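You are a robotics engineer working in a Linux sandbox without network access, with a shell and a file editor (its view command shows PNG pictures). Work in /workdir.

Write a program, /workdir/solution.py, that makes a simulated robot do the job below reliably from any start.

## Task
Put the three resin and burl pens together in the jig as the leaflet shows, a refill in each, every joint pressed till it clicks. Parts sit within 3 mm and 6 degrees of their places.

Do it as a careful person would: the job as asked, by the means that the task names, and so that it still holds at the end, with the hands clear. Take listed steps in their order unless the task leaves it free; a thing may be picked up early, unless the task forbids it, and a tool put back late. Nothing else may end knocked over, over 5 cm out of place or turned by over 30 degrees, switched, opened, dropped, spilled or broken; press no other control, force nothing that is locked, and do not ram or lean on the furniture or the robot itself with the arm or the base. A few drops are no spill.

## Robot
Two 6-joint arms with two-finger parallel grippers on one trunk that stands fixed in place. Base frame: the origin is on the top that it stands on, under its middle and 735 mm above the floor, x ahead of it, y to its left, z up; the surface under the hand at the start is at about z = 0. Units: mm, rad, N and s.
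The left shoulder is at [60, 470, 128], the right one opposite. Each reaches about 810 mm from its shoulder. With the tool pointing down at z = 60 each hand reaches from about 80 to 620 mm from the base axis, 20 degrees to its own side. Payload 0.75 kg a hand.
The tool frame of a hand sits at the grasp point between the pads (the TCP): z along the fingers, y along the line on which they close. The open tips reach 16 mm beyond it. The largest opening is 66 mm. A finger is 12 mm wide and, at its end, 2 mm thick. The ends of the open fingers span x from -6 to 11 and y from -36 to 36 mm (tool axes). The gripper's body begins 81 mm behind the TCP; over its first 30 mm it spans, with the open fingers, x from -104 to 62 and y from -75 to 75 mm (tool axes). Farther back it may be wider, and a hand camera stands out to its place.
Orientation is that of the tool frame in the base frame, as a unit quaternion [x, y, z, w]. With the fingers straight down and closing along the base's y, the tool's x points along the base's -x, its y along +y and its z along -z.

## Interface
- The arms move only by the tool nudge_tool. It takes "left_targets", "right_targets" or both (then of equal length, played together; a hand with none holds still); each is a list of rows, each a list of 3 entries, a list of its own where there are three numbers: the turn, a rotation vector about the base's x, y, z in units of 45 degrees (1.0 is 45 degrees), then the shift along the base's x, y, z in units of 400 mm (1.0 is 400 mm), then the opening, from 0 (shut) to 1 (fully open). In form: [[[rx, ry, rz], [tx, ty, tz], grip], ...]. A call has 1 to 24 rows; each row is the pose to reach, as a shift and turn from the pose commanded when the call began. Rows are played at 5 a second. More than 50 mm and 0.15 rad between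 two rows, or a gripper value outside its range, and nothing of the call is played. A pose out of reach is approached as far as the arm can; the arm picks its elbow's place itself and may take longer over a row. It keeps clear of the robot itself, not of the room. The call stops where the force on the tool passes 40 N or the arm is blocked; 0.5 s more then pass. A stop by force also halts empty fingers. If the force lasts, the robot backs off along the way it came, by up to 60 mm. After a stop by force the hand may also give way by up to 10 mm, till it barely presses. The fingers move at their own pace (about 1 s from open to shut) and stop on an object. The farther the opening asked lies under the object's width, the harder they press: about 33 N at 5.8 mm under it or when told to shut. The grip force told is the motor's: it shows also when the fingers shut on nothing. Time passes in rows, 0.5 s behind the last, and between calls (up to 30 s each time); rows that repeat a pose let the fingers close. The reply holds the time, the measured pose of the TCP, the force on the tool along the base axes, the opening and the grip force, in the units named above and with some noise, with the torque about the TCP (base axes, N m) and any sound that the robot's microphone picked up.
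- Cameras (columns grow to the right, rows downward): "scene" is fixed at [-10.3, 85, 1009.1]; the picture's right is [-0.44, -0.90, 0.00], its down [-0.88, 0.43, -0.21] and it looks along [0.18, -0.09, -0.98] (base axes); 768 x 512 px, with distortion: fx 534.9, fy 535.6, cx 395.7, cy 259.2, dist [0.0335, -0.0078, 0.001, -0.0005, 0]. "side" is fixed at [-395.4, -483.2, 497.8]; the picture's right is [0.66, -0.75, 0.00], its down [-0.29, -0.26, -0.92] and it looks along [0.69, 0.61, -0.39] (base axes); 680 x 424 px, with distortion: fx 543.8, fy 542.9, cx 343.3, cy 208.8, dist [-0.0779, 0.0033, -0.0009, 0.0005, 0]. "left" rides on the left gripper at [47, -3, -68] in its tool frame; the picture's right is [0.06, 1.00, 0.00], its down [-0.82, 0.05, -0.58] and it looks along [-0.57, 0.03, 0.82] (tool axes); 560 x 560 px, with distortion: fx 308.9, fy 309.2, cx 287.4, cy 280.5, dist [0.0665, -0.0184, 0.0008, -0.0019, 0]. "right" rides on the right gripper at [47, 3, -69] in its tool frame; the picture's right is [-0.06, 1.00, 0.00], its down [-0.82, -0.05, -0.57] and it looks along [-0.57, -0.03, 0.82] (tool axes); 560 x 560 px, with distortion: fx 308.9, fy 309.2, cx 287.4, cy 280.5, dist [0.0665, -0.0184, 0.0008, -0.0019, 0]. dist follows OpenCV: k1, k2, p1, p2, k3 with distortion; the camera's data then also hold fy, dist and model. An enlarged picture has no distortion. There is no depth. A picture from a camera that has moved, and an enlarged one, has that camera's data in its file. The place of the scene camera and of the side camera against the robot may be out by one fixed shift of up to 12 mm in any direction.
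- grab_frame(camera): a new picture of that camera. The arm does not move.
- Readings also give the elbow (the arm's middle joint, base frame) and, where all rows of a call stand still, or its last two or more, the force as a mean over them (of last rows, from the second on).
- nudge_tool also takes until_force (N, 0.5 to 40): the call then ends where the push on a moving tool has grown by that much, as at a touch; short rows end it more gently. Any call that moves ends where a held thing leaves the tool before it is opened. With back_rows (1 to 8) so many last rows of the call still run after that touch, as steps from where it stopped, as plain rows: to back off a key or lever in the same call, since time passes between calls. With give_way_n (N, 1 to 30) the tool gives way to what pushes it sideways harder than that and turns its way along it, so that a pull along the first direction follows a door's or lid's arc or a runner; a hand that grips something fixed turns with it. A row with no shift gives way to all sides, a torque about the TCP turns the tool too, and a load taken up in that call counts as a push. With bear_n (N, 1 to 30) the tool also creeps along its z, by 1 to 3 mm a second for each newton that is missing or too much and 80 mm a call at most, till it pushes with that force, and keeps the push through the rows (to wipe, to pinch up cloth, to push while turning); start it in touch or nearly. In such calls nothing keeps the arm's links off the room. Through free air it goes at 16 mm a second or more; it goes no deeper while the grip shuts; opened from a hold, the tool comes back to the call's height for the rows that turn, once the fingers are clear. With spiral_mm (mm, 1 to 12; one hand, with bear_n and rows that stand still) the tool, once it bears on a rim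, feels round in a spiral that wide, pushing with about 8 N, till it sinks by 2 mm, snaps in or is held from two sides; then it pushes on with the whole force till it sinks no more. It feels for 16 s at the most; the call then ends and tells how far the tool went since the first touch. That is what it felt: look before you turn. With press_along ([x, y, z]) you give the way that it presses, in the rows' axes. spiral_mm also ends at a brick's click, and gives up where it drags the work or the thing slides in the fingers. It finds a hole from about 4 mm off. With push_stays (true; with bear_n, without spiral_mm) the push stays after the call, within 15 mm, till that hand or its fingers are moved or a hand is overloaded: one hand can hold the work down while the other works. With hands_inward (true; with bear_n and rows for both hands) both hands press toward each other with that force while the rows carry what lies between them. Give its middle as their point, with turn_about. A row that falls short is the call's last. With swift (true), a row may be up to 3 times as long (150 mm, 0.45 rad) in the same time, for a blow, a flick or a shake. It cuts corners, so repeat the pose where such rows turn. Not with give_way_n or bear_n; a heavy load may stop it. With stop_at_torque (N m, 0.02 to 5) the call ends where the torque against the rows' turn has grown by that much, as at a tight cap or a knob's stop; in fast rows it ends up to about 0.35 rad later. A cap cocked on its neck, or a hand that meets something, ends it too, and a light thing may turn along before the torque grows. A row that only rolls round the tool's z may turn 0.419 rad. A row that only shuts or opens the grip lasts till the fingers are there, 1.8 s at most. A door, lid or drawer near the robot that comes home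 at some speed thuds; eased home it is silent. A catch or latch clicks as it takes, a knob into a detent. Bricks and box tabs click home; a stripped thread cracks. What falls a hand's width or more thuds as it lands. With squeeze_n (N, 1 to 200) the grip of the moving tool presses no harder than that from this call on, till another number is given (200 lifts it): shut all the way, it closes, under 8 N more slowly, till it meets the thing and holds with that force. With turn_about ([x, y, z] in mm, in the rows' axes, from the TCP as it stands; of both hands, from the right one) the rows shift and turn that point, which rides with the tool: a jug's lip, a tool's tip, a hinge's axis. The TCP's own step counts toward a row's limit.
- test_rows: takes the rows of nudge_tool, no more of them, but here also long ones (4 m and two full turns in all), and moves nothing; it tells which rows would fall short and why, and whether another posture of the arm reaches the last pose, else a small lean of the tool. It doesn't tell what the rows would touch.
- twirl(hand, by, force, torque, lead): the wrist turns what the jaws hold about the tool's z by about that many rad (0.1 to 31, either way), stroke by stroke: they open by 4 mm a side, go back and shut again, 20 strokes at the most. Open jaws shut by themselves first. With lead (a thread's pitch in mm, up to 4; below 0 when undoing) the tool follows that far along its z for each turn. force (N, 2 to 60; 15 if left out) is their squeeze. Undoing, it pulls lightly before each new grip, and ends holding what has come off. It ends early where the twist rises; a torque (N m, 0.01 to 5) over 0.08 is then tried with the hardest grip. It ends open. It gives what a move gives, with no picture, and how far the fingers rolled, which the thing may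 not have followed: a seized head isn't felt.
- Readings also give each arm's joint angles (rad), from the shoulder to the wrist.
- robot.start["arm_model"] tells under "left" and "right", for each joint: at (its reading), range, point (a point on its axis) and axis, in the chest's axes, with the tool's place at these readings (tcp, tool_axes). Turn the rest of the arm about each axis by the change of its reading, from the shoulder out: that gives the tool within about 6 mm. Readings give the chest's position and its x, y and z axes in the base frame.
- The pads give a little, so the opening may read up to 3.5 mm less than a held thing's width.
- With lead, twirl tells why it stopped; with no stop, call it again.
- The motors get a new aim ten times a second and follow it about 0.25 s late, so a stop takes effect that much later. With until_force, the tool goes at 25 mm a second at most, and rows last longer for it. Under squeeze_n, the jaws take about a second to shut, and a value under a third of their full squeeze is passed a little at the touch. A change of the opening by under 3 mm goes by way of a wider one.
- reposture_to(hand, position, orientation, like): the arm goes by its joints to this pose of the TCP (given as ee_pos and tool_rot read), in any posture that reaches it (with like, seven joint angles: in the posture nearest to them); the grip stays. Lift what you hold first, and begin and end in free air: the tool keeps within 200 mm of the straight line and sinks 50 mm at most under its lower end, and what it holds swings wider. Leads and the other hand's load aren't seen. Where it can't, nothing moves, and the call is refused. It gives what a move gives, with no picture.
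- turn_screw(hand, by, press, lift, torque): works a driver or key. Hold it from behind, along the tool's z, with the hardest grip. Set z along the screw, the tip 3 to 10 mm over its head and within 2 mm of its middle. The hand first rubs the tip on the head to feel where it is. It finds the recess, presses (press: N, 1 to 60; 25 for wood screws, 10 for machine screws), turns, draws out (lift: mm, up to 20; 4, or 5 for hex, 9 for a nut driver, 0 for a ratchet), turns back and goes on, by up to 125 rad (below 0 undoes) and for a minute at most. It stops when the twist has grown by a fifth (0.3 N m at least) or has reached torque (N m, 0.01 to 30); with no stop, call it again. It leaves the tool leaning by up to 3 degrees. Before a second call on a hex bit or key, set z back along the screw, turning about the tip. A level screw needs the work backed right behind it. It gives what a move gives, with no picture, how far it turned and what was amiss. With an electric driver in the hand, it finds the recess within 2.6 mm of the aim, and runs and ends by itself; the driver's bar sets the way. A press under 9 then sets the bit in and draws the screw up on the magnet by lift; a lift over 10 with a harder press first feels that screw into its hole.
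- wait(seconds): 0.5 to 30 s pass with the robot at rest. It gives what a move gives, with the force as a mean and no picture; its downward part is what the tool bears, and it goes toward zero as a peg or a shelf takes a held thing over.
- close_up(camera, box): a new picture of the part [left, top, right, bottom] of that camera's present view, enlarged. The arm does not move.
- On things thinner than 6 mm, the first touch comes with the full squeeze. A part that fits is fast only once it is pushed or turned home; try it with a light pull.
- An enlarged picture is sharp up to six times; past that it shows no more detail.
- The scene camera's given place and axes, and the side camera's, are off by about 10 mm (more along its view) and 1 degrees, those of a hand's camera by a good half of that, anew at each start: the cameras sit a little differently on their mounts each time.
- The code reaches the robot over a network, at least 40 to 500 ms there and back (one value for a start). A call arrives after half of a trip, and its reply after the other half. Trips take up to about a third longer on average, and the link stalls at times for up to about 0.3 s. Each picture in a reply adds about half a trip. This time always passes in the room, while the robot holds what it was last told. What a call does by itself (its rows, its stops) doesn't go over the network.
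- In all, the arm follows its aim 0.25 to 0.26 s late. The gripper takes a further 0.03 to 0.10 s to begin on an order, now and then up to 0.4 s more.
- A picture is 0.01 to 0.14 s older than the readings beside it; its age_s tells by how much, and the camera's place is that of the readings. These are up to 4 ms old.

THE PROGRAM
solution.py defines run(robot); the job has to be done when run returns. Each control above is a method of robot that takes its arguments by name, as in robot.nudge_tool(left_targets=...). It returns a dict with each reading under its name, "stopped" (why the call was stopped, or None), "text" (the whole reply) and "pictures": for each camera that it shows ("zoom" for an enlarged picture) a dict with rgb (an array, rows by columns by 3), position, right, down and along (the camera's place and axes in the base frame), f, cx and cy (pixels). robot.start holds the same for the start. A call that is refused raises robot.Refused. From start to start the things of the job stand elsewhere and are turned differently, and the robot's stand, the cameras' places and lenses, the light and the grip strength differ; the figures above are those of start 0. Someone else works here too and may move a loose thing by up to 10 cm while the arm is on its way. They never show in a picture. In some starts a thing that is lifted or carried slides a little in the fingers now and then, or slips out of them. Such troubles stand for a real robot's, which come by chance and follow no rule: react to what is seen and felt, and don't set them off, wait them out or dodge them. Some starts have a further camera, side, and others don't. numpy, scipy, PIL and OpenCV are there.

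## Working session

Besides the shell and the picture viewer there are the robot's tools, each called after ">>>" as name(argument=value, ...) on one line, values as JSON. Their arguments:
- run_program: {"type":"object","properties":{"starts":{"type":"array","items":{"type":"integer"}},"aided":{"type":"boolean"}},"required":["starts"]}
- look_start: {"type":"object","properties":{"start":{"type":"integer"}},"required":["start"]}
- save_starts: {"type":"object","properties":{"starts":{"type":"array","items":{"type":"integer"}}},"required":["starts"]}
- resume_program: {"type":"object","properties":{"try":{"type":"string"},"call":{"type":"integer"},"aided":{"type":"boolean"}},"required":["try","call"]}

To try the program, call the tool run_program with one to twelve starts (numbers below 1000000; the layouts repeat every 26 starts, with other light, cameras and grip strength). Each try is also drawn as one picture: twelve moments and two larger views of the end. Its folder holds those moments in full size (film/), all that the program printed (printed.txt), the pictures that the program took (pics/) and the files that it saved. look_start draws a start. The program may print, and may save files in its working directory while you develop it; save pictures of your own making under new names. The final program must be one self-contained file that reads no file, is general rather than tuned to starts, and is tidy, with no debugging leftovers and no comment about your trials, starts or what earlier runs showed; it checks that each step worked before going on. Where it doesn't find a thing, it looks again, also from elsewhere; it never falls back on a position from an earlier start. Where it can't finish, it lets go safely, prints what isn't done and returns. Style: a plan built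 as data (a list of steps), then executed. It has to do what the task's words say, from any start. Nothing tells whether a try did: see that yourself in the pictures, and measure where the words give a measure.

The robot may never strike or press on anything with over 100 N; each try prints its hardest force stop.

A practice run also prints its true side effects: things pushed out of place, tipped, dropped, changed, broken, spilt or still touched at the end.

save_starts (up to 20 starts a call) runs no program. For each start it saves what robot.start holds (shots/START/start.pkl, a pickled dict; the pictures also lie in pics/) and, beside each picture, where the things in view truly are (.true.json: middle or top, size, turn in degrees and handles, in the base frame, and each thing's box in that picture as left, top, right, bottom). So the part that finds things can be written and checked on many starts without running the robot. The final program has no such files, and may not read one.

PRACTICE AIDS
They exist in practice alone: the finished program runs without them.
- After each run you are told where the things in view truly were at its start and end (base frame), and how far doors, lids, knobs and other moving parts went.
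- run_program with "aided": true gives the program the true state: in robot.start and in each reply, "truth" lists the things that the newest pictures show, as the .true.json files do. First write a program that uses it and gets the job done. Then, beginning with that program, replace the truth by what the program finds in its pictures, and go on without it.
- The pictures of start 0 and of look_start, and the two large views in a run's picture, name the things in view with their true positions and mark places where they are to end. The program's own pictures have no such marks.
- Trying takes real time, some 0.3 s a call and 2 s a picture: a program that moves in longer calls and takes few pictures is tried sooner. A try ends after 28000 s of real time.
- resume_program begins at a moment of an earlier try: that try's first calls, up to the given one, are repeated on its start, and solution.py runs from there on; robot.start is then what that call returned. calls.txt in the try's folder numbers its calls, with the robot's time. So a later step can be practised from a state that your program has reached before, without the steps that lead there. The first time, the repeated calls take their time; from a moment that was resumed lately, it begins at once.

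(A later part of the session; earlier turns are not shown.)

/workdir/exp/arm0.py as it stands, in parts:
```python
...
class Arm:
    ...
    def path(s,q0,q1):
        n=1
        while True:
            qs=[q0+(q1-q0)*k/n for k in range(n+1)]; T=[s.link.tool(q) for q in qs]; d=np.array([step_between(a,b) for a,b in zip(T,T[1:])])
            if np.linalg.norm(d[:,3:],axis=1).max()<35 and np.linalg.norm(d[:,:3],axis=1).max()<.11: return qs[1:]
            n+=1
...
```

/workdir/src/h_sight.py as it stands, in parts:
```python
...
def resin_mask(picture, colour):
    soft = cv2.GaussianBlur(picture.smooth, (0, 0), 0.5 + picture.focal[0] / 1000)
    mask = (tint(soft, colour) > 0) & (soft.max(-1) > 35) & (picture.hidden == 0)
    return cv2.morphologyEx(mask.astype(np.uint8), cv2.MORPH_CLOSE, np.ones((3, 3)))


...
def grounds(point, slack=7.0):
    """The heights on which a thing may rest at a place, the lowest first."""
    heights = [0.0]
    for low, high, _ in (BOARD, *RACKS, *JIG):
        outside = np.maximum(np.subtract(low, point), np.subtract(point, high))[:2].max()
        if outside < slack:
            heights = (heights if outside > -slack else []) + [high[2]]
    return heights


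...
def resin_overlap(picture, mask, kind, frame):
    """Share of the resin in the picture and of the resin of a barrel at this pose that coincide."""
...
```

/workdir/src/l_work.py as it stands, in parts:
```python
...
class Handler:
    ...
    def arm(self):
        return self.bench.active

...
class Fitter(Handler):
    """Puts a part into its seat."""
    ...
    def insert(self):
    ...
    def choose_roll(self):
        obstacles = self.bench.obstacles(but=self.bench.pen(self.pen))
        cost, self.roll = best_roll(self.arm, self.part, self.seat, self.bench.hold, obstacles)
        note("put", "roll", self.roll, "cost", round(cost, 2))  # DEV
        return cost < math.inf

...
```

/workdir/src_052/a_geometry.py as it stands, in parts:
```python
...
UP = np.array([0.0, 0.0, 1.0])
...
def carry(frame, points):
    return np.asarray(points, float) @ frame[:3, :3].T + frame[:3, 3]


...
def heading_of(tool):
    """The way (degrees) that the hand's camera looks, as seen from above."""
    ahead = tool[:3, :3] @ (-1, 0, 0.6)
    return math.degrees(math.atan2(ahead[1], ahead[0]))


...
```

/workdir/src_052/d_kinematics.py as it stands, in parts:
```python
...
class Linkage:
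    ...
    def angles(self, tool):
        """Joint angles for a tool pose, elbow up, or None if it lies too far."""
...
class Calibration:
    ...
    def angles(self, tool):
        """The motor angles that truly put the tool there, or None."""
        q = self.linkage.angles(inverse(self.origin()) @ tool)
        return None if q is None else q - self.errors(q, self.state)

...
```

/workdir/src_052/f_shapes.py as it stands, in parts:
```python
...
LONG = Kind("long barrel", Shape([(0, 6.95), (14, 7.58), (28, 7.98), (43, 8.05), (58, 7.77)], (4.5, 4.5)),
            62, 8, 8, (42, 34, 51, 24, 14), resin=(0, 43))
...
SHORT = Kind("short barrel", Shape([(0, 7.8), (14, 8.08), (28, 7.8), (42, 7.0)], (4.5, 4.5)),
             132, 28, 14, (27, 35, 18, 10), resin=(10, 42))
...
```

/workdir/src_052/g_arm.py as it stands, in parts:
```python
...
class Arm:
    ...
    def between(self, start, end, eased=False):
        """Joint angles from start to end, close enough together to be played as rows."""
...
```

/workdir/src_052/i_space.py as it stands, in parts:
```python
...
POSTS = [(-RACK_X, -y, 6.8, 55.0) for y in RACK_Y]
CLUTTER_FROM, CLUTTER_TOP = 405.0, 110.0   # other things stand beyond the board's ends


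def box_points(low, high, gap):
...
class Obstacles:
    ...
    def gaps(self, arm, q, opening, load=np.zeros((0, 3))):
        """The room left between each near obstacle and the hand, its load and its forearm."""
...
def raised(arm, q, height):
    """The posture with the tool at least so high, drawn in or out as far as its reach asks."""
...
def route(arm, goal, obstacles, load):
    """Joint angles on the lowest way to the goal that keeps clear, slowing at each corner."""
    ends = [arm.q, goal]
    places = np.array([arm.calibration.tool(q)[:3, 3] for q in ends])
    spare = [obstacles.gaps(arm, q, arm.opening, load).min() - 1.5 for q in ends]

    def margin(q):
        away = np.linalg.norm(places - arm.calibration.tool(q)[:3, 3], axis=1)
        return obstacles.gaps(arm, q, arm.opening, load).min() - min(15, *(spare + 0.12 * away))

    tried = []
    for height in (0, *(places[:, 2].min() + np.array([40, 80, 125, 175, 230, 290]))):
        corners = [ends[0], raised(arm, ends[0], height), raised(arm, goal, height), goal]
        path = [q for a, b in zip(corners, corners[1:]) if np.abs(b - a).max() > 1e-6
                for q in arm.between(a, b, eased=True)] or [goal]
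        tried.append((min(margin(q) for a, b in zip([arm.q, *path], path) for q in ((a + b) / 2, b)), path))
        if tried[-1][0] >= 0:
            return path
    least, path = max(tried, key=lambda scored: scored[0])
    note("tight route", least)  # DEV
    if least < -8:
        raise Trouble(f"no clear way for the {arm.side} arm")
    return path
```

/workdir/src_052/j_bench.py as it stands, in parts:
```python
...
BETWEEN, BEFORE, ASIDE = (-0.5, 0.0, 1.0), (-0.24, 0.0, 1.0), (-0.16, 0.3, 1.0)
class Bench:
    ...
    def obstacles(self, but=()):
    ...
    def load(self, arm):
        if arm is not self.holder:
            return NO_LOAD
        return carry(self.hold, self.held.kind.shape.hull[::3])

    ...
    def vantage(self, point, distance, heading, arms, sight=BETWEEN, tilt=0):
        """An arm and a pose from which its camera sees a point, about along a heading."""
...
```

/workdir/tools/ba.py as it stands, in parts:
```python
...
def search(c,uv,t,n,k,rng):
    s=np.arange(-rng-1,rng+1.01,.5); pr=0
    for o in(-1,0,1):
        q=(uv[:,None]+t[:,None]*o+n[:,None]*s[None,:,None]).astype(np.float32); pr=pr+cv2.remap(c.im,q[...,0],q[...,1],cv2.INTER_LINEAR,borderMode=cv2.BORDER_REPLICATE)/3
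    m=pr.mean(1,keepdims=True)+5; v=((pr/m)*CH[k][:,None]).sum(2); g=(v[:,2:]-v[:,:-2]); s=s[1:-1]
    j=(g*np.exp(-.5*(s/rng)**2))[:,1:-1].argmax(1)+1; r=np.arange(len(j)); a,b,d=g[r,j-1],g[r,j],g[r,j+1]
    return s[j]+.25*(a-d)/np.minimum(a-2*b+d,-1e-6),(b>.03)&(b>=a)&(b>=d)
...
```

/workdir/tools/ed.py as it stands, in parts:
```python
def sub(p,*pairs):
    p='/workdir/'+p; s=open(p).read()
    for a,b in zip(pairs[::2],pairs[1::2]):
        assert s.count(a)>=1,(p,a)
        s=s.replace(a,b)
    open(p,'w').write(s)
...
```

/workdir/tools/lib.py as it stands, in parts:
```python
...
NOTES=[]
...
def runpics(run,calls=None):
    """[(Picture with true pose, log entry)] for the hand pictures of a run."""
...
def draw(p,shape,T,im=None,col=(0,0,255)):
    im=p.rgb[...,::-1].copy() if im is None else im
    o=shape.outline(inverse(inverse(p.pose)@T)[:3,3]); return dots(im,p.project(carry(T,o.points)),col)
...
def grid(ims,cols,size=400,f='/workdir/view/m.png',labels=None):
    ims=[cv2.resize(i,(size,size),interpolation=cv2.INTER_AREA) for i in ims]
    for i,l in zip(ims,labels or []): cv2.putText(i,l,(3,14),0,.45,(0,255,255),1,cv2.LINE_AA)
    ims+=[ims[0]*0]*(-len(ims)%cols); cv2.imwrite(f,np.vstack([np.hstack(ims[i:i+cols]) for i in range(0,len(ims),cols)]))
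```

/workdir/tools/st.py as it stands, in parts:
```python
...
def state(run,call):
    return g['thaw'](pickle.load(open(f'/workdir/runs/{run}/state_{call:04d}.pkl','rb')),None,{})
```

```bash
cd /workdir && for s in 55 58 59 62; do echo "=========== $s"; grep -v settle runs/053_start$s/out.txt | grep -B14 -A12 "TROUBLE" | cut -c1-200 ; done; echo; grep -v settle runs/053_start63/out.txt | grep -B10 -A16 "TROUBLE" | cut -c1-200; grep "spot.*purple" runs/053_start63/out.txt
```

```text
=========== 55
   look 813 right 430/535 [ 0.   0.1 -0.1] [-0.2 -0.  -0.3]
   fit 814 teal short barrel 127/129 [ -66.2 -321.3    7.7] axis [-11.5 -56.1] moved [-0.1 -0.4  0.1]
   fit 816 teal short barrel 85/88 [ -66.1 -321.6    7.6] axis [-11.5 -56.1] moved [ 0.2 -0.3  0.4]
   width 13.7 hold error [ 0.4  0.3 -0.1]
   look 825 right 52/57 [-0. -0. -0.] [ 0.   0.2 -0.2]
   fit 826 held teal short barrel 76/78 [-102.1 -354.6  120.1] axis [-54.5  -0.1] change [ 0.  -2.7 -0. ] [ 0.3 -0.1  0.3]
   take teal short barrel right (27, 52, 0) roll 179.99999999999673 cost 3.13
   look 837 right 40/41 [0.  0.  0.1] [ 0.1  0.1 -0. ]
   fit 838 teal short barrel 124/132 [-142.2 -301.4    8. ] axis [-57.3  -0.1] moved [-3.2 -1.5 -0.2]
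   fit 840 teal short barrel 119/129 [-141.5 -301.8    7.8] axis [-57.3  -0. ] moved [ 0.7 -0.4 -0.3]
   width 13.7 hold error [ 0.8  0.5 -0.4]
== checkpoint 850 teal short barrel held cpu 133
   put roll 90 cost 0.16
   tight route -21.530749258644164
TROUBLE teal short barrel no clear way for the right arm
== checkpoint 850 trouble cpu 133
== checkpoint 852 teal short barrel fit cpu 133
   put roll 90 cost 0.16
   tight route -11.519980885051467
TROUBLE teal short barrel no clear way for the right arm
== checkpoint 852 trouble cpu 133
== checkpoint 854 teal short barrel fit cpu 133
   put roll 90 cost 0.16
   look 857 right 307/403 [-0.  0. -0.] [ 0.3 -0.4  0.7]
   fit 858 held teal short barrel 72/83 [-69.   17.6 237.2] axis [ 0.7 26.9] change [0.7 0.8 0. ] [-0.   0.4 -0.5]
   fit 858 jig 35/46 [ 0.3  0.2 -0. ] axis [0. 0.] 0.3
   fit 859 gold band 127/175 [-19.1  62.  111.7] axis [-0.1 -0.5] moved [-0.1  0.2  0.3]
   put roll 40 cost 0.19
   fit 861 held teal short barrel 74/82 [-20.6  64.2 170.9] axis [-0.1 -1.1] change [ 0.2 -0.2 -0. ] [ 0.1  0.1 -0.3]
   fit 861 gold band 53/82 [-19.1  61.5 111.7] axis [ 0.  -0.5] moved [ 0.1 -0.6 -0.1]
   aim 4.1 11.2 
   fit 871 held teal short barrel 73/82 [-19.8  61.1 165.2] axis [-0.3  0.3] change [-0.1 -0.  -0. ] [ 0.  -0.1 -0. ]
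=========== 58
   look 124 left 132/161 [ 0.1 -0.   0.1] [-1.8  0.5 -0.6]
   fit 125 teal long barrel 114/154 [164.8 277.4   7.1] axis [45.5 34.8] moved [-0.7 -0.2  0. ]
   fit 127 teal long barrel 116/129 [164.4 277.4   6.1] axis [45.5 34.8] moved [-0.4 -0.  -2.5]
   width 13.7 hold error [-0.4 -0.7  0. ]
   look 134 left 123/241 [ 0.1 -0.1 -0.2] [-0.6 -0.1 -0.1]
   fit 135 held teal long barrel 82/106 [-129.3  164.4  105.8] axis [-49.5  28.7] change [-0.3 -2.7  0. ] [ 0.6  0.2 -1.5]
   take teal long barrel left (42, 52, 0) roll 179.99999999999918 cost 3.27
   look 145 left 37/46 [-0.  -0.   0.1] [-0.1  0.2 -0.1]
   fit 146 teal long barrel 132/151 [-134.2  225.6    7.8] axis [-49.8  28.3] moved [ 0.5 -0.3 -0.1]
   fit 148 teal long barrel 114/153 [-133.7  224.7    7.8] axis [-49.7  28.5] moved [ 0.7 -0.7 -0.2]
   width 13.7 hold error [ 1.  -0.2  0.5]
== checkpoint 154 teal long barrel held cpu 44
   put roll -40 cost 0.25
   tight route -18.08505932354991
TROUBLE teal long barrel no clear way for the left arm
== checkpoint 154 trouble cpu 45
== checkpoint 156 teal long barrel fit cpu 45
   put roll -40 cost 0.25
   tight route -6.70161275016785
   look 160 left 144/167 [-0.  0.  0.] [-0.   0.2  0.6]
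   fit 161 held teal long barrel 79/79 [-72.9  43.8 133.5] axis [ 28.2 -24. ] change [0.1 0.4 0. ] [-0.4  0.3 -0.2]
   fit 161 jig 163/189 [ 0.3 -0.1  0.1] axis [-0.1  0. ] -0.1
   fit 162 gold nib 97/116 [-18.2  61.6  28.3] axis [-0.2 -0. ] moved [ 0.5 -0.4  0.3]
   put roll -40 cost 0.25
   fit 164 held teal long barrel 75/78 [-20.1  59.1  80.9] axis [-0.   0.1] change [-0.1 -0.2  0. ] [ 0.1  0.  -0.1]
   fit 164 gold nib 83/113 [-18.7  60.7  28.2] axis [ 0.  -0.1] moved [-0.4 -0.9 -0.1]
   aim 1.8 10.7 
=========== 59
   look 304 left 371/486 [-0.1  0.1 -0.1] [ 0.3 -0.1  0.2]
   fit 305 red long barrel 135/154 [-98.1 322.2   7.9] axis [-15.1  55.3] moved [0.3 0.  0.1]
   fit 307 red long barrel 105/110 [-98.4 322.7   7.6] axis [-15.1  55.3] moved [-0.3  0.5 -1. ]
   width 13.8 hold error [-0.7 -0.3  0.4]
   look 316 left 221/283 [ 0.1 -0.   0. ] [-0.2 -0.6 -0.7]
   fit 317 held red long barrel 76/83 [-89.4 186.7 114.9] axis [-55.6  -0.6] change [ 0.5  0.9 -0. ] [-0.2  0.2  0.3]
   take red long barrel left (42, 52, 0) roll 180.0 cost 3.26
   look 328 left 41/41 [ 0.1 -0.1  0.1] [-0.2 -0.3  0.2]
   fit 329 red long barrel 124/151 [-132.2  240.6    8. ] axis [-57.3   0.3] moved [-1.2  0.9 -0.2]
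   fit 331 red long barrel 114/129 [-132.1  241.2    7.8] axis [-57.3   0.2] moved [ 0.1  0.5 -0.6]
   width 13.8 hold error [ 0.4  0.  -0.1]
== checkpoint 336 red long barrel held cpu 63
   put roll -30 cost 0.25
   tight route -18.021742705478516
TROUBLE red long barrel no clear way for the left arm
== checkpoint 336 trouble cpu 63
== checkpoint 338 red long barrel fit cpu 63
   put roll -30 cost 0.25
   look 342 left 154/174 [ 0. -0. -0.] [-0.4  0.4 -0. ]
   fit 343 held red long barrel 64/80 [-65.6 -32.6 140. ] axis [ 32. -18.] change [-0.1  0.4  0. ] [ 0.1 -0.  -0.1]
   fit 343 jig 81/124 [ 0.1 -0.1  0.3] axis [-0.1 -0. ] -0.0
   fit 344 silver nib 111/119 [-18.2  -0.1  28.3] axis [-0.4 -0. ] moved [-0.5 -0.1  0.2]
   put roll -30 cost 0.25
   fit 346 held red long barrel 75/81 [-19.5  -1.6  80.2] axis [-0.5 -0.1] change [ 0. -0.  0.] [-0.   0.  -0.1]
   fit 346 silver nib 97/113 [-18.1   0.2  28.2] axis [-0.3  0. ] moved [ 0.2  0.4 -0.1]
   aim 1.7 10.0 
   fit 349 held red long barrel 77/81 [-17.9  -0.5  76. ] axis [-0.6 -0.8] change [ 0.  -0.1  0. ] [0. 0. 0.]
=========== 62
   dip [-0.4 -2.1 -6.6]
   fit 122 held black nib 68/75 [-19.1 -61.5  28.6] axis [-0.4 -0.1] change [-0.1 -0.6  0. ] [ 0.5 -0.  -0. ]
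   straight [0.2 0.6 0.1] [-0.4 -0. ]
   fit 127 black nib 107/114 [-18.8 -61.7  27.7] axis [-0.5 -0.1] moved [-0.1  0.1 -0.3]
   stands [-0.1  0.1 -0.3] 0.0
== checkpoint 127 teal long barrel fit cpu 29
   take teal long barrel left (42, 52, 0) roll 179.99820800883586 cost 3.38
   look 133 left 60/64 [ 0.1 -0.5  0.3] [-1.   0.5 -0.8]
   fit 134 teal long barrel 85/151 [-110.2  302.5    9.1] axis [-57.3   1.2] moved [-0.1 -0.6 -0. ]
   fit 136 teal long barrel 96/154 [-107.9  306.5    8. ] axis [-57.3   1. ] moved [ 2.3  3.9 -0.1]
   width 13.6 hold error [1.4 1.2 0.1]
== checkpoint 148 teal long barrel held cpu 30
   put roll -40 cost 0.2
   tight route -9.873775305879004
TROUBLE teal long barrel no clear way for the left arm
== checkpoint 148 trouble cpu 31
== checkpoint 150 teal long barrel fit cpu 31
   put roll -40 cost 0.2
   look 154 left 177/264 [-0.  -0.  -0.3] [-0.3  1.4  0.4]
   fit 155 held teal long barrel 76/79 [  4.  120.1 131.8] axis [ 28.1 -22.5] change [-1.1 -0.8  0. ] [ 2.2 -0.7  0.5]
   fit 155 jig 189/219 [ 0.2  0.  -0.3] axis [0.  0.1] -0.0
   fit 156 gold nib 109/117 [-18.4  61.7  28.2] axis [-0.1  0.6] moved [ 0.1  0.4 -0.1]
   put roll -40 cost 0.19
   fit 158 held teal long barrel 77/81 [-18.9  62.6  75.3] axis [0.3 0.1] change [-0.2 -0.1  0. ] [ 0.1 -0.  -0.2]
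   fit 158 gold nib 63/107 [-18.1  63.2  27.8] axis [0.1 2.1] moved [ 0.5  2.6 -0.4]
   aim 1.9 5.4 
   fit 161 held teal long barrel 83/98 [-17.   64.8  74.7] axis [0.6 0.2] change [-0.1 -0.   0. ] [-0.  0. -0.]

   bear 0 [-0.2  0.5  0.7] [ 0.1 -0.1] [-0.4  1.1  0.2  0.5 -2.7 -0.1] 14.2
   fit 206 held red long barrel 84/94 [-18.5   0.6  62.7] axis [-0.1  0.9] change [-0.2 -1.1 -0. ] [ 0.9 -0.1  0.1]
   straight [-0.1 -0.4  1. ] [0.  0.1]
   fit 212 red long barrel 127/151 [-19.    0.7  62.8] axis [ 0.1 -0.5] moved [-0.  -0.1  0.8]
   stands [-0.  -0.1  0.8] -0.0
== checkpoint 212 purple long barrel fit cpu 35
   take purple long barrel right (42, 0, 0) roll 90 cost 0.16
   look 219 right 212/244 [-0.   0.1 -0.1] [-0.5  0.8  0.7]
   fit 220 purple long barrel 64/152 [-110.  -135.     0.1] axis [0.6 0. ] moved [-4.4 -5.8 -0.2]
   fit 222 purple long barrel 59/150 [-110.5 -137.6    0.5] axis [ 0.5 -0. ] moved [-0.6 -2.6  0.4]
TROUBLE purple long barrel it is not where it was
== checkpoint 222 trouble cpu 36
== checkpoint 224 purple long barrel fit cpu 36
   look 227 right 206/291 [-0.1 -0.2 -0. ] [-0.3  0.8 -1.1]
   fit 228 purple long barrel 50/153 [-103.2 -139.8    0.3] axis [0.5 0.1] moved [ 6.7 -4.7  0.2]
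   look 230 right 266/295 [-0.1 -0.1  0.2] [-0.4  0.2 -0.2]
   spot purple long barrel 0.61 [-111.1 -143.8   30. ] (array([-107.8, -143.8,   47.5]), 0)
   look 233 right 445/530 [ 0.2  0.1 -0. ] [0.3 0.1 0.9]
   spot purple long barrel 0.21 [-108.6 -148.2   30. ] (array([-108.1, -143.8,   47.5]), 0)
   look 237 right 228/248 [ 0.  -0.   0.1] [-0.2  0.   0. ]
   spot purple long barrel 0.55 [-110.7 -141.6   30. ] (array([-108.1, -143.8,   47.5]), 0)
   look 240 right 300/307 [0. 0. 0.] [ 0.  -0.   0.1]
   look 242 right 222/229 [-0.  -0.  -0.1] [ 0.   0.  -0.3]
   take purple long barrel right (42, 0, 0) roll 60 cost 0.04
   look 245 right 337/436 [ 0.  0. -0.] [-0.  -0.1 -0. ]
   fit 246 purple long barrel 118/152 [-108.3 -143.8   18.7] axis [ 0.2 -0. ] moved [-0.4 -0.1  0.2]
   fit 248 purple long barrel 126/150 [-108.4 -144.1   19. ] axis [ 0.1 -0. ] moved [-0.2 -0.4  0.3]
   spot purple long barrel 0.63 [-107.2 -137.3   30. ] (array([-105. , -129.1,   29.3]), 0)
   spot purple short barrel 0.72 [-174.5 -205.6   30. ] (array([-174.2, -205.4,   21.1]), 0)
   spot purple long barrel 0.4 [-111.8 -142.6   30. ] (array([-107.7, -143.6,   47.4]), 1)
   spot purple long barrel 0.61 [-111.1 -143.8   30. ] (array([-107.8, -143.8,   47.5]), 0)
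   spot purple long barrel 0.21 [-108.6 -148.2   30. ] (array([-108.1, -143.8,   47.5]), 0)
   spot purple long barrel 0.55 [-110.7 -141.6   30. ] (array([-108.1, -143.8,   47.5]), 0)
```

```bash
cd /workdir && grep -n "look\|spot" runs/053_start63/out.txt | head -30; cat tools/ovm.py; cat tools/st.py; sed -n 1,80p tools/lib.py
```

```text
4:   look 5 right 189/200 [-2.7  1.4  4.7] [-17.   -7.4  -2.1]
6:   spot purple long barrel 0.63 [-107.2 -137.3   30. ] (array([-105. , -129.1,   29.3]), 0)
7:   spot red short barrel 0.48 [-152.3 -256.    30. ] (array([-150.1, -256.7,   21.2]), 0)
8:   spot red long barrel 0.04 [-101.8 -123.3   30. ] (array([-103.5, -122.2,   28.7]), 1)
9:   spot red long barrel 0.05 [-102.2 -142.2   30. ] (array([-104.8, -128.8,   29.5]), 0)
10:   look 11 right 254/283 [ 0.   0.4 -0. ] [ 8.1 -4.   0.5]
12:   spot teal short barrel 0.71 [-158.4   27.3   30. ] (array([-158.3,   29.1,   21.1]), 0)
13:   spot purple short barrel 0.72 [-174.5 -205.6   30. ] (array([-174.2, -205.4,   21.1]), 0)
14:   spot purple long barrel 0.4 [-111.8 -142.6   30. ] (array([-107.7, -143.6,   47.4]), 1)
15:   spot red short barrel 0.61 [-151.5 -259.9   30. ] (array([-151.1, -261. ,   20.9]), 0)
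16:   spot red short barrel 0.03 [ -95.2 -150.1   30. ] (array([-105.5, -144.7,   39.1]), 0)
17:   look 20 left 270/278 [-0.4  3.   0. ] [-24.3  -7.4  -4. ]
19:   spot teal short barrel 0.78 [-158.5   26.1   30. ] (array([-158. ,   26.8,   21.3]), 0)
20:   spot teal long barrel 0.84 [123.7 221.5  30. ] (array([119.8, 219.6,  47.2]), 0)
21:   look 24 left 257/261 [-0.1  0.2 -0.1] [ 0.4 -1.3  2. ]
23:   spot red long barrel 0.88 [138.3 328.8  30. ] (array([150. , 329.4,  29. ]), 0)
24:   look 28 right 385/444 [-0.2  0.2 -0.1] [ 3.2 -0.6  1.6]
29:   look 32 left 284/307 [0.2 0.1 0.2] [ 0.2 -1.7  0.6]
39:   look 44 left 121/134 [-0.1  0.1 -0. ] [0.1 0.6 0.8]
58:   look 63 left 278/296 [ 0. -0.  0.] [ 0.1 -0.5 -0.2]
65:   look 72 left 127/138 [-0.  0. -0.] [-0.2  0.7  0.4]
88:   look 93 left 292/299 [-0. -0.  0.] [0.2 0.1 0.3]
97:   look 104 left 119/142 [ 0.  -0.1 -0. ] [-0.2 -0.1 -0.4]
115:   look 122 left 76/98 [-0.   0.2  0. ] [0.8 0.5 1.5]
122:   look 131 left 134/153 [ 0.  -0.2  0. ] [-0.3 -0.2 -0.9]
178:   look 178 left 35/40 [-0.1  0.2  0. ] [1.4 0.  0.4]
185:   look 188 left 130/151 [-0.  -0.2  0. ] [-0.7 -0.1 -0.6]
216:   look 219 right 212/244 [-0.   0.1 -0.1] [-0.5  0.8  0.7]
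222:   look 227 right 206/291 [-0.1 -0.2 -0. ] [-0.3  0.8 -1.1]
224:   look 230 right 266/295 [-0.1 -0.1  0.2] [-0.4  0.2 -0.2]
"""ovm.py [-s -c] run:call ... : montage across runs"""
import sys,subprocess,cv2,numpy as np
a=sys.argv[1:]; size=400; cols=4
while a[0][0]=='-':
    o=a.pop(0)
    if o[1]=='s': size=int(o[2:])
    else: cols=int(o[2:])
ims=[]
for x in a:
    r,c=x.split(':'); r=r.replace('/','_start')
    sys.argv=['ov',r,f'-s{size}',c]; exec(open('/workdir/tools/ov.py').read().replace("+sys.argv[1]+'*'","+sys.argv[1]+('' if 'start' in sys.argv[1] else '*')"),g:={})
    im=cv2.imread('/workdir/view/m.png'); cv2.putText(im,r[-7:],(60,18),0,.6,(0,255,255),2); ims.append(im)
while len(ims)%cols: ims.append(ims[0]*0)
cv2.imwrite('/workdir/view/m.png',np.vstack([np.hstack(ims[i:i+cols]) for i in range(0,len(ims),cols)]))
import sys; sys.path.insert(0,'/workdir/tools')
import lib
from lib import *
src=open('/workdir/tools/dev.py').read()
g=lib.__dict__
exec(src[src.index('def thaw'):src.index('def checkpoint')],g)
def state(run,call):
    return g['thaw'](pickle.load(open(f'/workdir/runs/{run}/state_{call:04d}.pkl','rb')),None,{})
import glob,json,pickle,sys,os,cv2,numpy as np
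sys.path.insert(0,'/workdir/tools'); from mont import mont
np.set_printoptions(precision=2,suppress=True,linewidth=200)
exec(compile(''.join(open(f).read() for f in sorted(glob.glob('/workdir/src/*.py'))),'/workdir/view/all.py','exec'))
open('/workdir/view/all.py','w').write(''.join(open(f).read() for f in sorted(glob.glob('/workdir/src/*.py'))))
NOTES=[]
def note(*a): NOTES.append(a)
def loadpic(f,balance=1.0):
    d=json.load(open(f.replace('.png','.json'))); d['rgb']=cv2.imread(f)[...,::-1].copy(); return Picture(d,balance)
def truth(s):
    return json.load(open(f'/workdir/shots/{s}/pics/000_scene.true.json'))['things']
def dyof(s): return [t for t in truth(s) if t['name']=='gold nib'][0]['centre'][1]-160
def dots(im,px,col=(0,0,255),r=1):
    for u in np.reshape(px,(-1,2)):
        if np.all(np.abs(u)<5000): cv2.circle(im,tuple(np.round(u*16).astype(int).tolist()),int(r*16),col,-1,cv2.LINE_AA,4)
    return im
def runpics(run,calls=None):
    """[(Picture with true pose, log entry)] for the hand pictures of a run."""
    log=pickle.load(open(f'/workdir/runs/{run}/log.pkl','rb')); ents=[e for e in log if e['kind']=='pic']; out=[]
    files=[f for f in sorted(glob.glob(f'/workdir/runs/{run}/pics/*.json'),key=lambda f:int(os.path.basename(f).split('_')[0])) if 'true' not in f and not os.path.basename(f).startswith('000')]
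    for e in ents:
        while files:
            f=files.pop(0); d=json.load(open(f))
            if np.linalg.norm(np.array(d['position'])-e['told'][:3,3])<.02 and ('zoom' in f)==(e['box'] is not None):
                if calls is not None and e['call'] not in calls: break
                p=loadpic(f[:-5]+'.png',e.get('balance',1.0)); p.pose=e['pose']; p.file=f[:-5]+'.png'; hide_fingers(p,e['mount'],e['width']); out.append((p,e)); break
    return out
_st=pickle.load(open('/workdir/shots/0/start.pkl','rb')); LINK={h:Linkage(_st['arm_model'][h],_st['chest position']) for h in('left','right')}
def flat(p,P,axis=(0,0,1),z=(-5,60),w=14,s=12):
    a=unit(np.array(axis,float)); P=np.array(P,float); u=unit(np.cross(a,p.pose[:3,3]-P))
    zz,xx=np.meshgrid(np.arange(z[1],z[0],-1/s),np.arange(-w,w,1/s),indexing='ij')
    im=p.sample(p.project(P+zz[...,None]*a+xx[...,None]*u),p.rgb)[...,::-1].copy(); o=im.copy()
    for x in range(-w,w+1,2): cv2.line(o,(int((x+w)*s),0),(int((x+w)*s),im.shape[0]),(255,255,255) if x%10 else (0,0,255),1)
    for k in range(int(z[0]),int(z[1])+1):
        if k%2==0: cv2.line(o,(0,int((z[1]-k)*s)),(im.shape[1],int((z[1]-k)*s)),(255,255,255) if k%10 else (0,0,255),1)
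    im=cv2.addWeighted(im,.75,o,.25,0)
    for k in range(int(z[0]),int(z[1])+1):
        if k%10==0: cv2.putText(im,str(k),(0,int((z[1]-k)*s)),0,.45,(0,0,255),1)
    return im
def side_by_side(ims,f='/workdir/view/m.png'):
    h=max(i.shape[0] for i in ims); cv2.imwrite(f,np.hstack([np.pad(i,((0,h-i.shape[0]),(0,4),(0,0))) for i in ims]))
def stack(*items):
    prof=[]
    for i,(sh,z0) in enumerate(items):
        lo=0 if i==0 else max(0,cut-z0); nxt=items[i+1] if i+1<len(items) else None
        zs=np.unique(np.r_[sh.profile[:,0]+z0]); prof.append((sh,z0)); cut=0
    zs=np.unique(np.concatenate([np.r_[sh.profile[:,0]+z0,z0-.01,z0+sh.length+.01] for sh,z0 in items])); zs=zs[(zs>=0)&(zs<=max(z0+sh.length for sh,z0 in items))]
    return Shape(np.c_[zs,np.max([sh.radius_at(zs-z0) for sh,z0 in items],0)],(0,items[-1][0].bores[1]))
def draw(p,shape,T,im=None,col=(0,0,255)):
    im=p.rgb[...,::-1].copy() if im is None else im
    o=shape.outline(inverse(inverse(p.pose)@T)[:3,3]); return dots(im,p.project(carry(T,o.points)),col)
def picof(s):
    e=s['e']; p=loadpic(s['file'],e['balance']); p.pose=e['pose']; hide_fingers(p,e['mount'],e['width']); return p
def grid(ims,cols,size=400,f='/workdir/view/m.png',labels=None):
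    ims=[cv2.resize(i,(size,size),interpolation=cv2.INTER_AREA) for i in ims]
    for i,l in zip(ims,labels or []): cv2.putText(i,l,(3,14),0,.45,(0,255,255),1,cv2.LINE_AA)
    ims+=[ims[0]*0]*(-len(ims)%cols); cv2.imwrite(f,np.vstack([np.hstack(ims[i:i+cols]) for i in range(0,len(ims),cols)]))
```

```bash
cd /workdir && python3 - <<'E'
import sys; sys.path.insert(0,'tools')
from lib import *
ps=[(p,e) for p,e in runpics('053_start63',range(0,246)) if 'score' in e and any('purple long' in f[0] for f in e['fits'])]
ims=[];lab=[]
for p,e in ps:
    name,T=e['fits'][-1]
    im=draw(p,LONG.shape,T); m=resin_mask(p,'purple')
    im2=p.rgb[...,::-1].copy(); im2[m>0]=(0,255,0)
    ims+=[im,im2]; lab+=[f"{e['call']} {e['score']:.2f} ov {resin_overlap(p,m,LONG,T):.2f}",'']
grid(ims,4,380,labels=lab)
E
```

```text
(no output)
```

View /workdir/view/m.png

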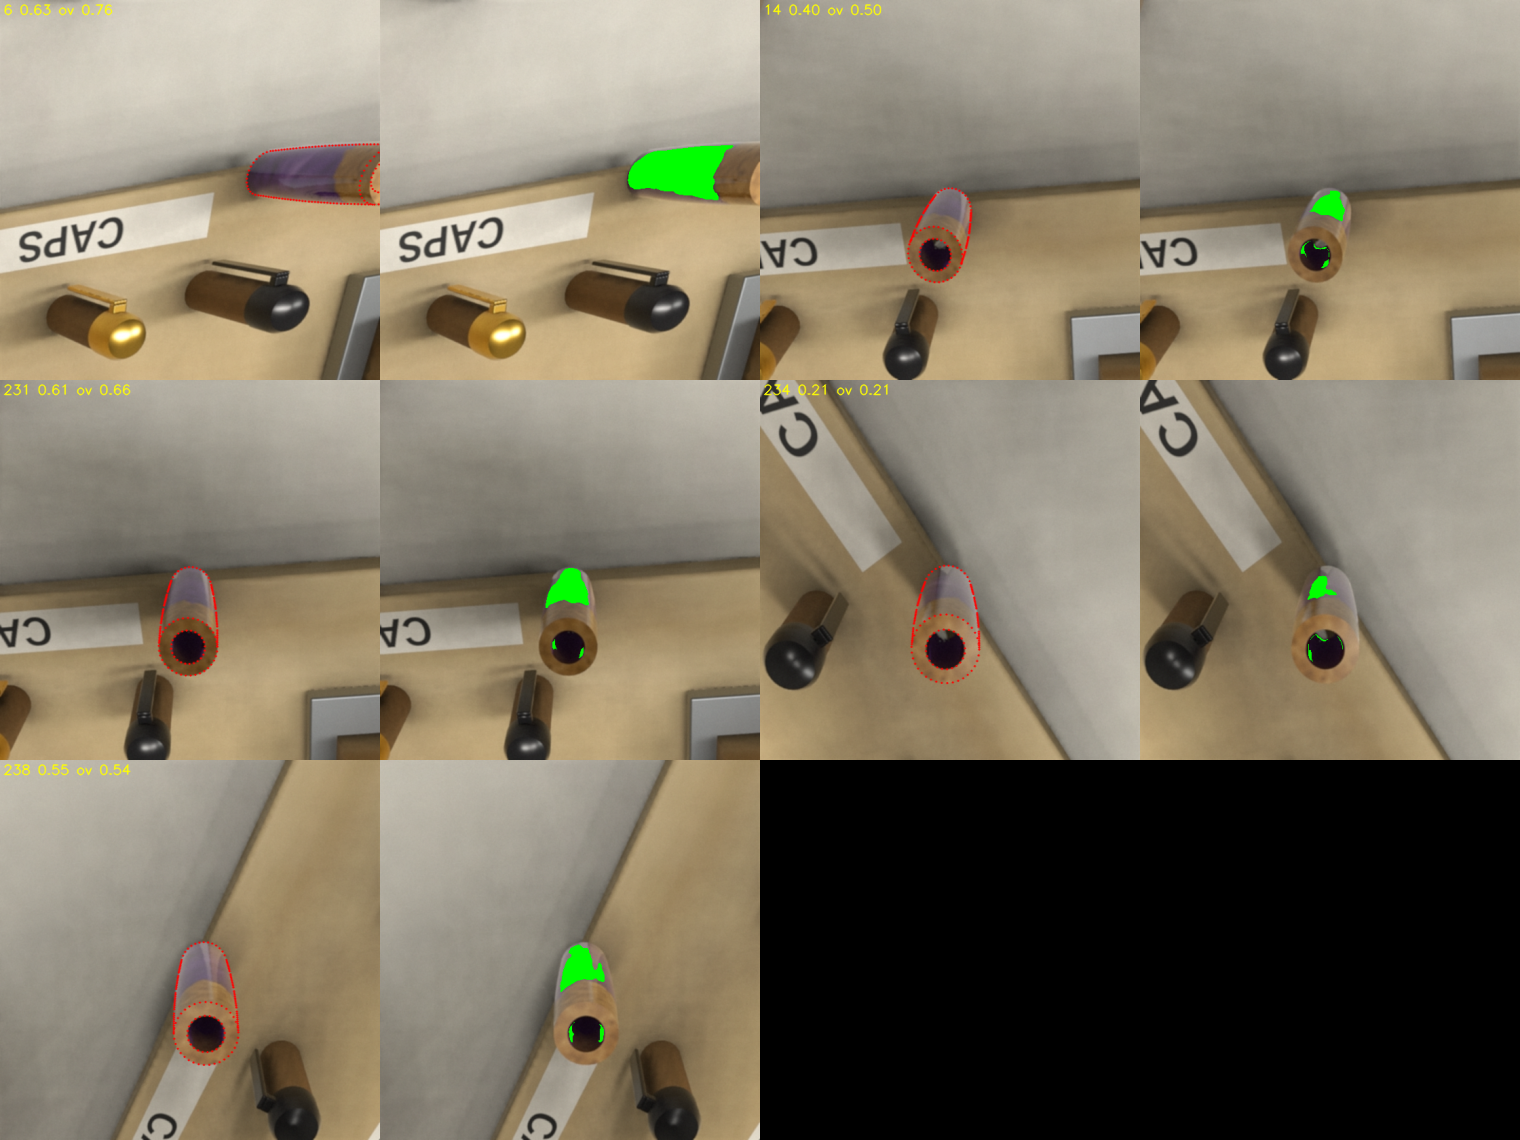

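```bash
cd /workdir && python3 - <<'E'
import re,glob,numpy as np
rows={}
for f in sorted(glob.glob('runs/04[4-9]_start*/out.txt')+glob.glob('runs/053_start*/out.txt')):
    n=0
    for l in open(f):
        if l.startswith('   take'): n=2; continue
        if l.startswith('== ') or l.startswith('   width'): n=0
        m=re.search(r'fit (\d+) (\w+) ([a-z ]+) (\d+)/(\d+) ',l)
        if m and n:
            n-=1; rows.setdefault(m[3],[]).append((int(m[4])/max(1,int(m[5])),f[5:17],m[1],m[2],m[4],m[5]))
for k,v in rows.items():
    s=np.array([r[0] for r in v]); print(k,len(v),np.percentile(s,[0,1,5,25,50]).round(2))
    print('   ',[(round(r[0],2),r[1],r[2],r[3]) for r in sorted(v)[:6]])
E
python3 - <<'E'
import sys; sys.path.insert(0,'/workdir/tools')
from st import *
for run,call,pen,kind in (('053_start55',850,'teal',SHORT),('053_start58',154,'teal',LONG),('053_start59',336,'red',LONG),('053_start62',148,'teal',LONG)):
    b=state(run,call); f=Fitter(b,kind,pen); arm=b.active; f.choose_roll()
    _,tool=b.vantage(carry(f.seat,UP*kind.entry),190,heading_of(f.tool(f.seat,0)),[arm],sight=ASIDE,tilt=12)
    goal=arm.angles(tool); ob=b.obstacles(); load=b.load(arm)
    print(run,'start',arm.tool[:3,3],arm.q,'goal',tool[:3,3],goal, 'gap',ob.gaps(arm,arm.q,arm.opening,load).min())
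    places=np.array([arm.tool[:3,3],tool[:3,3]])
    for height in (0, *(places[:, 2].min() + np.array([40, 80, 125, 175, 230, 290]))):
        corners=[arm.q,raised(arm,arm.q,height),raised(arm,goal,height),goal]
        out=[]
        for a,c in zip(corners,corners[1:]):
            if np.abs(c-a).max()<1e-6: out.append(None); continue
            out.append(round(min(ob.gaps(arm,q,arm.opening,load).min() for q in arm.between(a,c,eased=True)),1))
        print('   ',round(height),out,arm.calibration.tool(corners[1])[:3,3],corners[1])
E
```

```text
nib 216 [0.75 0.76 0.79 0.85 0.88]
    [(0.75, '044_start3/o', '66', 'silver'), (0.76, '044_start5/o', '113', 'silver'), (0.76, '044_start5/o', '140', 'black'), (0.77, '049_start41/', '63', 'silver'), (0.77, '053_start55/', '104', 'black'), (0.77, '053_start55/', '70', 'silver')]
long barrel 243 [0.06 0.35 0.56 0.79 0.86]
    [(0.06, '044_start4/o', '247', 'red'), (0.28, '049_start45/', '149', 'teal'), (0.32, '049_start45/', '159', 'teal'), (0.39, '049_start45/', '139', 'teal'), (0.39, '053_start63/', '222', 'purple'), (0.42, '053_start63/', '220', 'purple')]
band 212 [0.69 0.79 0.83 0.88 0.9 ]
    [(0.69, '049_start45/', '372', 'gold'), (0.78, '053_start55/', '459', 'gold'), (0.78, '044_start16/', '445', 'black'), (0.8, '053_start58/', '389', 'silver'), (0.8, '044_start16/', '373', 'gold'), (0.81, '044_start6/o', '344', 'silver')]
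refill 212 [0.48 0.5  0.54 0.62 0.67]
    [(0.48, '049_start37/', '464', 'purple'), (0.49, '049_start48/', '398', 'red'), (0.5, '049_start37/', '434', 'red'), (0.5, '049_start43/', '473', 'purple'), (0.5, '049_start45/', '510', 'red'), (0.5, '049_start47/', '468', 'red')]
short barrel 208 [0.63 0.7  0.78 0.87 0.91]
    [(0.63, '044_start16/', '745', 'purple'), (0.69, '053_start57/', '558', 'red'), (0.7, '044_start5/o', '615', 'red'), (0.71, '044_start16/', '732', 'purple'), (0.75, '049_start35/', '526', 'teal'), (0.77, '044_start2/o', '557', 'red')]
clip cap 290 [0.7  0.71 0.78 0.85 0.89]
    [(0.7, '053_start54/', '767', 'silver'), (0.71, '053_start63/', '765', 'silver'), (0.71, '044_start5/o', '844', 'gold'), (0.71, '046_start16/', '951', 'black'), (0.72, '049_start47/', '808', 'silver'), (0.73, '046_start16/', '825', 'silver')]
053_start55 start [-179.94 -299.24   30.66] [ 1.93 -0.08  2.61 -0.7   1.03 -0.63] goal [-72.07  27.83 271.1 ] [ 1.22  0.42  0.89  0.17  1.43 -0.3 ] gap 14.512476681112474
    0 [None, np.float64(-22.6), None] [-179.94 -299.24   30.66] [ 1.93 -0.08  2.61 -0.7   1.03 -0.63]
    71 [np.float64(20.4), np.float64(-23.0), None] [-179.94 -299.24   70.66] [ 1.93 -0.22  2.56 -0.64  1.18 -0.77]
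    111 [np.float64(26.3), np.float64(-13.8), None] [-179.94 -299.24  110.66] [ 1.93 -0.33  2.48 -0.61  1.33 -0.89]
    156 [np.float64(22.7), np.float64(-9.8), None] [-179.94 -299.24  155.66] [ 1.93 -0.42  2.38 -0.59  1.48 -1.  ]
    206 [np.float64(20.8), np.float64(-9.8), None] [-179.94 -299.24  205.66] [ 1.93 -0.47  2.25 -0.59  1.63 -1.11]
    261 [np.float64(19.6), np.float64(-6.5), None] [-179.94 -299.24  260.67] [ 1.93 -0.49  2.08 -0.6   1.79 -1.22]
    321 [np.float64(18.2), np.float64(-10.1), np.float64(40.0)] [-179.94 -299.24  320.67] [ 1.93 -0.48  1.86 -0.64  1.95 -1.35]
053_start58 start [-178.24  249.6    31.27] [-1.79 -0.01  2.51  1.04  0.76  1.04] goal [-52.27  25.93 180.51] [-1.26  0.57  0.9   0.08  1.51 -0.55] gap 15.144501427449484
    0 [None, np.float64(-23.1), None] [-178.24  249.6    31.27] [-1.79 -0.01  2.51  1.04  0.76  1.04]
    71 [np.float64(21.2), np.float64(-21.3), None] [-178.24  249.59   71.28] [-1.79 -0.14  2.46  0.89  0.85  1.24]
    111 [np.float64(25.2), np.float64(-22.8), None] [-178.24  249.6   111.27] [-1.79 -0.25  2.4   0.79  0.96  1.41]
    156 [np.float64(23.9), np.float64(-17.7), None] [-178.24  249.6   156.27] [-1.79 -0.33  2.3   0.71  1.09  1.56]
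    206 [np.float64(22.0), np.float64(-17.5), np.float64(40.0)] [-178.24  249.6   206.27] [-1.78 -0.38  2.17  0.66  1.23  1.69]
    261 [np.float64(20.8), np.float64(-16.8), np.float64(40.0)] [-178.24  249.6   261.27] [-1.78 -0.41  2.01  0.62  1.38  1.81]
    321 [np.float64(19.3), np.float64(-2.0), np.float64(40.0)] [-178.24  249.6   321.27] [-1.78 -0.39  1.79  0.61  1.54  1.93]
053_start59 start [-184.08  239.59   30.16] [-1.91 -0.06  2.59  0.73  1.06  0.7 ] goal [-45.75 -45.38 184.96] [-1.25  0.49  1.04  0.11  1.49 -0.72] gap 14.47658311405202
    0 [None, np.float64(-16.0), None] [-184.08  239.59   30.16] [-1.91 -0.06  2.59  0.73  1.06  0.7 ]
    70 [np.float64(20.4), np.float64(-10.5), None] [-184.08  239.58   70.17] [-1.91 -0.2   2.54  0.67  1.2   0.84]
    110 [np.float64(24.0), np.float64(-12.8), None] [-184.08  239.58  110.17] [-1.91 -0.31  2.47  0.63  1.34  0.96]
    155 [np.float64(22.7), np.float64(-9.0), None] [-184.08  239.59  155.17] [-1.92 -0.39  2.37  0.61  1.49  1.07]
    205 [np.float64(20.7), np.float64(-7.2), np.float64(40.0)] [-184.08  239.59  205.17] [-1.92 -0.45  2.24  0.6   1.64  1.18]
    260 [np.float64(19.6), np.float64(-10.6), np.float64(40.0)] [-184.08  239.59  260.17] [-1.92 -0.47  2.07  0.62  1.8   1.3 ]
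    320 [np.float64(18.1), np.float64(1.4), np.float64(40.0)] [-184.08  239.59  320.17] [-1.92 -0.46  1.85  0.65  1.95  1.42]
053_start62 start [-159.99  308.04   30.02] [-1.75  0.13  2.32  0.72  1.    0.8 ] goal [ 23.11 103.6  174.55] [-1.11  0.56  0.96  0.02  1.42 -0.46] gap -1.850392418664228
    0 [None, np.float64(-5.1), None] [-159.99  308.04   30.02] [-1.75  0.13  2.32  0.72  1.    0.8 ]
    70 [np.float64(2.6), np.float64(-4.6), None] [-159.99  308.04   70.02] [-1.75  0.02  2.28  0.66  1.11  0.92]
    110 [np.float64(8.6), np.float64(-4.5), None] [-159.99  308.04  110.02] [-1.75 -0.07  2.22  0.62  1.22  1.02]
    155 [np.float64(5.2), np.float64(-2.9), None] [-159.99  308.04  155.02] [-1.75 -0.15  2.14  0.6   1.35  1.13]
    205 [np.float64(3.3), np.float64(-2.8), np.float64(40.0)] [-159.99  308.04  205.02] [-1.75 -0.2   2.02  0.58  1.48  1.24]
    260 [np.float64(2.2), np.float64(0.6), np.float64(40.0)] [-159.99  308.04  260.02] [-1.75 -0.23  1.86  0.58  1.63  1.35]
    320 [np.float64(0.7), np.float64(7.3), np.float64(40.0)] [-159.99  308.04  320.02] [-1.75 -0.22  1.65  0.61  1.79  1.48]
```

```bash
cd /workdir && python3 - <<'E'
import sys; sys.path.insert(0,'tools')
from ed import *
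sub('src/i_space.py','''    tried = []
    for height in (0, *(places[:, 2].min() + np.array([40, 80, 125, 175, 230, 290]))):
        corners = [ends[0], raised(arm, ends[0], height), raised(arm, goal, height), goal]
''','''    tried = []
    for swing, height in product(("along", "first", "last"), (0, *(places[:, 2].min() + LIFTS))):
        up, over = (raised(arm, q, height) for q in ends)
        swung = {"along": up, "first": np.r_[over[0], up[1:]], "last": np.r_[up[0], over[1:]]}[swing]
        corners = [ends[0], up, swung, over, goal]
''','''    """Joint angles on the lowest way to the goal that keeps clear, slowing at each corner."""
''','''    """Joint angles on the lowest way to the goal that keeps clear, slowing at each corner.

    The shoulder swings along with the other joints if it can, else before or after them.
    """
''','''CLUTTER_FROM, CLUTTER_TOP = 405.0, 110.0   # other things stand beyond the board's ends
''','''CLUTTER_FROM, CLUTTER_TOP = 405.0, 110.0   # other things stand beyond the board's ends
LIFTS = np.array([40, 80, 125, 175, 230, 290])
''')
sub('src/h_sight.py','''            heights = (heights if outside > -slack else []) + [high[2]]''','''            heights = (heights if outside > 6 - slack else []) + [high[2]]''')
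E
python3 - <<'E'
import sys,time; sys.path.insert(0,'/workdir/tools')
from st import *
for run,call,pen,kind in (('053_start55',850,'teal',SHORT),('053_start58',154,'teal',LONG),('053_start59',336,'red',LONG),('053_start62',148,'teal',LONG)):
    b=state(run,call); f=Fitter(b,kind,pen); arm=b.active; f.choose_roll()
    _,tool=b.vantage(carry(f.seat,UP*kind.entry),190,heading_of(f.tool(f.seat,0)),[arm],sight=ASIDE,tilt=12)
    goal=arm.angles(tool); ob=b.obstacles(); load=b.load(arm); NOTES.clear(); t=time.time()
    path=route(arm,goal,ob,load); print(run,len(path),NOTES,round(time.time()-t,1),min(ob.gaps(arm,q,arm.opening,load).min() for q in path))
E
grep -v settle runs/049_start45/out.txt | sed -n '/checkpoint 1[23][0-9] teal long/,+42p' | cut -c1-170; grep "spot teal long" runs/049_start45/out.txt; grep -h "tight route" runs/04[4-9]*/out.txt runs/053*/out.txt | awk '{printf "%.0f ",$3}'
```

```text
053_start55 35 [] 0.5 22.704379799633827
053_start58 45 [] 0.7 25.240941545517863
053_start59 41 [] 0.6 24.002388157115405
053_start62 41 [] 0.7 5.187035820376572
== checkpoint 130 teal long barrel fit cpu 30
   take teal long barrel left (42, 12, 0) roll -45 cost 0.6
   look 136 left 41/92 [-0.1 -0.1  0. ] [-0.8  0.1 -4.8]
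   fit 137 teal long barrel 71/152 [111.6 196.2  18.5] axis [0. 0.] moved [ -1.9 -12.3   0.5]
   fit 139 teal long barrel 59/152 [112.3 195.6  19.6] axis [0.3 0.3] moved [ 0.9 -0.3  1.1]
TROUBLE teal long barrel it is not where it was
== checkpoint 139 trouble cpu 32
== checkpoint 141 teal long barrel fit cpu 32
   look 144 left 18/78 [0. 0. 0.] [0. 0. 0.]
   fit 145 teal long barrel 75/152 [112.8 195.8  19.4] axis [0.6 0.2] moved [ 1.8 -0.2  0.8]
   take teal long barrel left (42, 12, 0) roll -75 cost 0.55
   look 148 left 50/134 [ 0.1  0.  -0.1] [-0.6  0.7 -2.3]
   fit 149 teal long barrel 42/152 [110.3 194.5  19.8] axis [0.5 0.4] moved [-2.6 -1.2  0.5]
TROUBLE teal long barrel it is not where it was
== checkpoint 149 trouble cpu 34
== checkpoint 151 teal long barrel fit cpu 34
   look 154 left 26/73 [0. 0. 0.] [0. 0. 0.]
   fit 155 teal long barrel 83/152 [113.7 195.5  18.7] axis [0.6 0.6] moved [ 0.9  0.1 -0.6]
   take teal long barrel left (42, 12, 0) roll -15 cost 0.59
   look 158 left 35/88 [-0.2  0.4  0.3] [1.7 0.5 1.7]
   fit 159 teal long barrel 49/152 [112.3 199.3  19.1] axis [0.5 0.3] moved [-1.5  3.5  0.4]
TROUBLE teal long barrel it is not where it was
== checkpoint 159 trouble cpu 37
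== checkpoint 161 teal long barrel fit cpu 37
   look 164 left 23/70 [0. 0. 0.] [0. 0. 0.]
   fit 165 teal long barrel 86/152 [111.4 197.7  19.1] axis [0.7 0.2] moved [-2.2  1.9  0.4]
   take teal long barrel left (42, 12, 0) roll -105 cost 0.64
   look 168 left 246/405 [-1.2  0.3  0.1] [2.2 2.2 6.2]
   fit 169 teal long barrel 74/152 [112.3 197.5  20. ] axis [0.2 0.5] moved [0.4 0.  0.8]
   fit 171 teal long barrel 88/152 [111.5 197.5  20.9] axis [0.1 0.5] moved [-0.9 -0.   0.9]
   width 14.3 hold error [ 1.  -0.2 -0. ]
== checkpoint 178 teal long barrel held cpu 40
   put roll -70 cost 0.0
   look 180 left 133/161 [-0.   0.8 -0. ] [-1.6  4.7  3.7]
   fit 181 held teal long barrel 99/103 [-65.6  49.4 119.9] axis [ 0.5 -1.6] change [-0.3  1.2  0. ] [-2.8  0.   1.7]
   fit 181 jig 59/81 [ 0.4 -3.8  0.4] axis [-0.  0.] -0.1
   fit 182 gold nib 98/118 [-18.7  59.1  30.8] axis [-0.3 -0.3] moved [-0.2  1.1  2.9]
   put roll -70 cost 0.0
   fit 184 held teal long barrel 96/103 [-16.7  58.4  92.6] axis [-0.4 -0.4] change [ 0.1 -0.  -0. ] [ 0.1  0.1 -0. ]
   fit 184 gold nib 89/111 [-19.5  58.4  30.9] axis [-0.4 -0.9] moved [-0.9 -1.1  0.1]
   aim 3.2 19.7 
   fit 188 held teal long barrel 93/103 [-19.3  57.6  77.7] axis [ 0.  -0.4] change [ 0.1  0.1 -0. ] [-0.   0.1 -0. ]
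   fit 188 gold nib 32/48 [-19.5  58.5  30.9] axis [-0.5 -0.9] moved [-0.1  0.2  0. ]
   spot teal long barrel 0.0 [  7.5 -34.9  30. ] None
   spot teal long barrel 0.0 [-13.9 -47.2  30. ] None
   spot teal long barrel 0.0 [-107.9  -84.8   30. ] None
   spot teal long barrel 0.0 [-35.  291.6  30. ] None
   spot teal long barrel 0.0 [94.5 59.4 30. ] None
   spot teal long barrel 0.89 [118.4 210.4  30. ] (array([113.5, 208.5,  47. ]), 0)
-3 -0 -1 -2 -1 -12 -1 -12 -0 -0 -0 -1 -7 -1 -22 -12 -18 -7 -18 -10 
```

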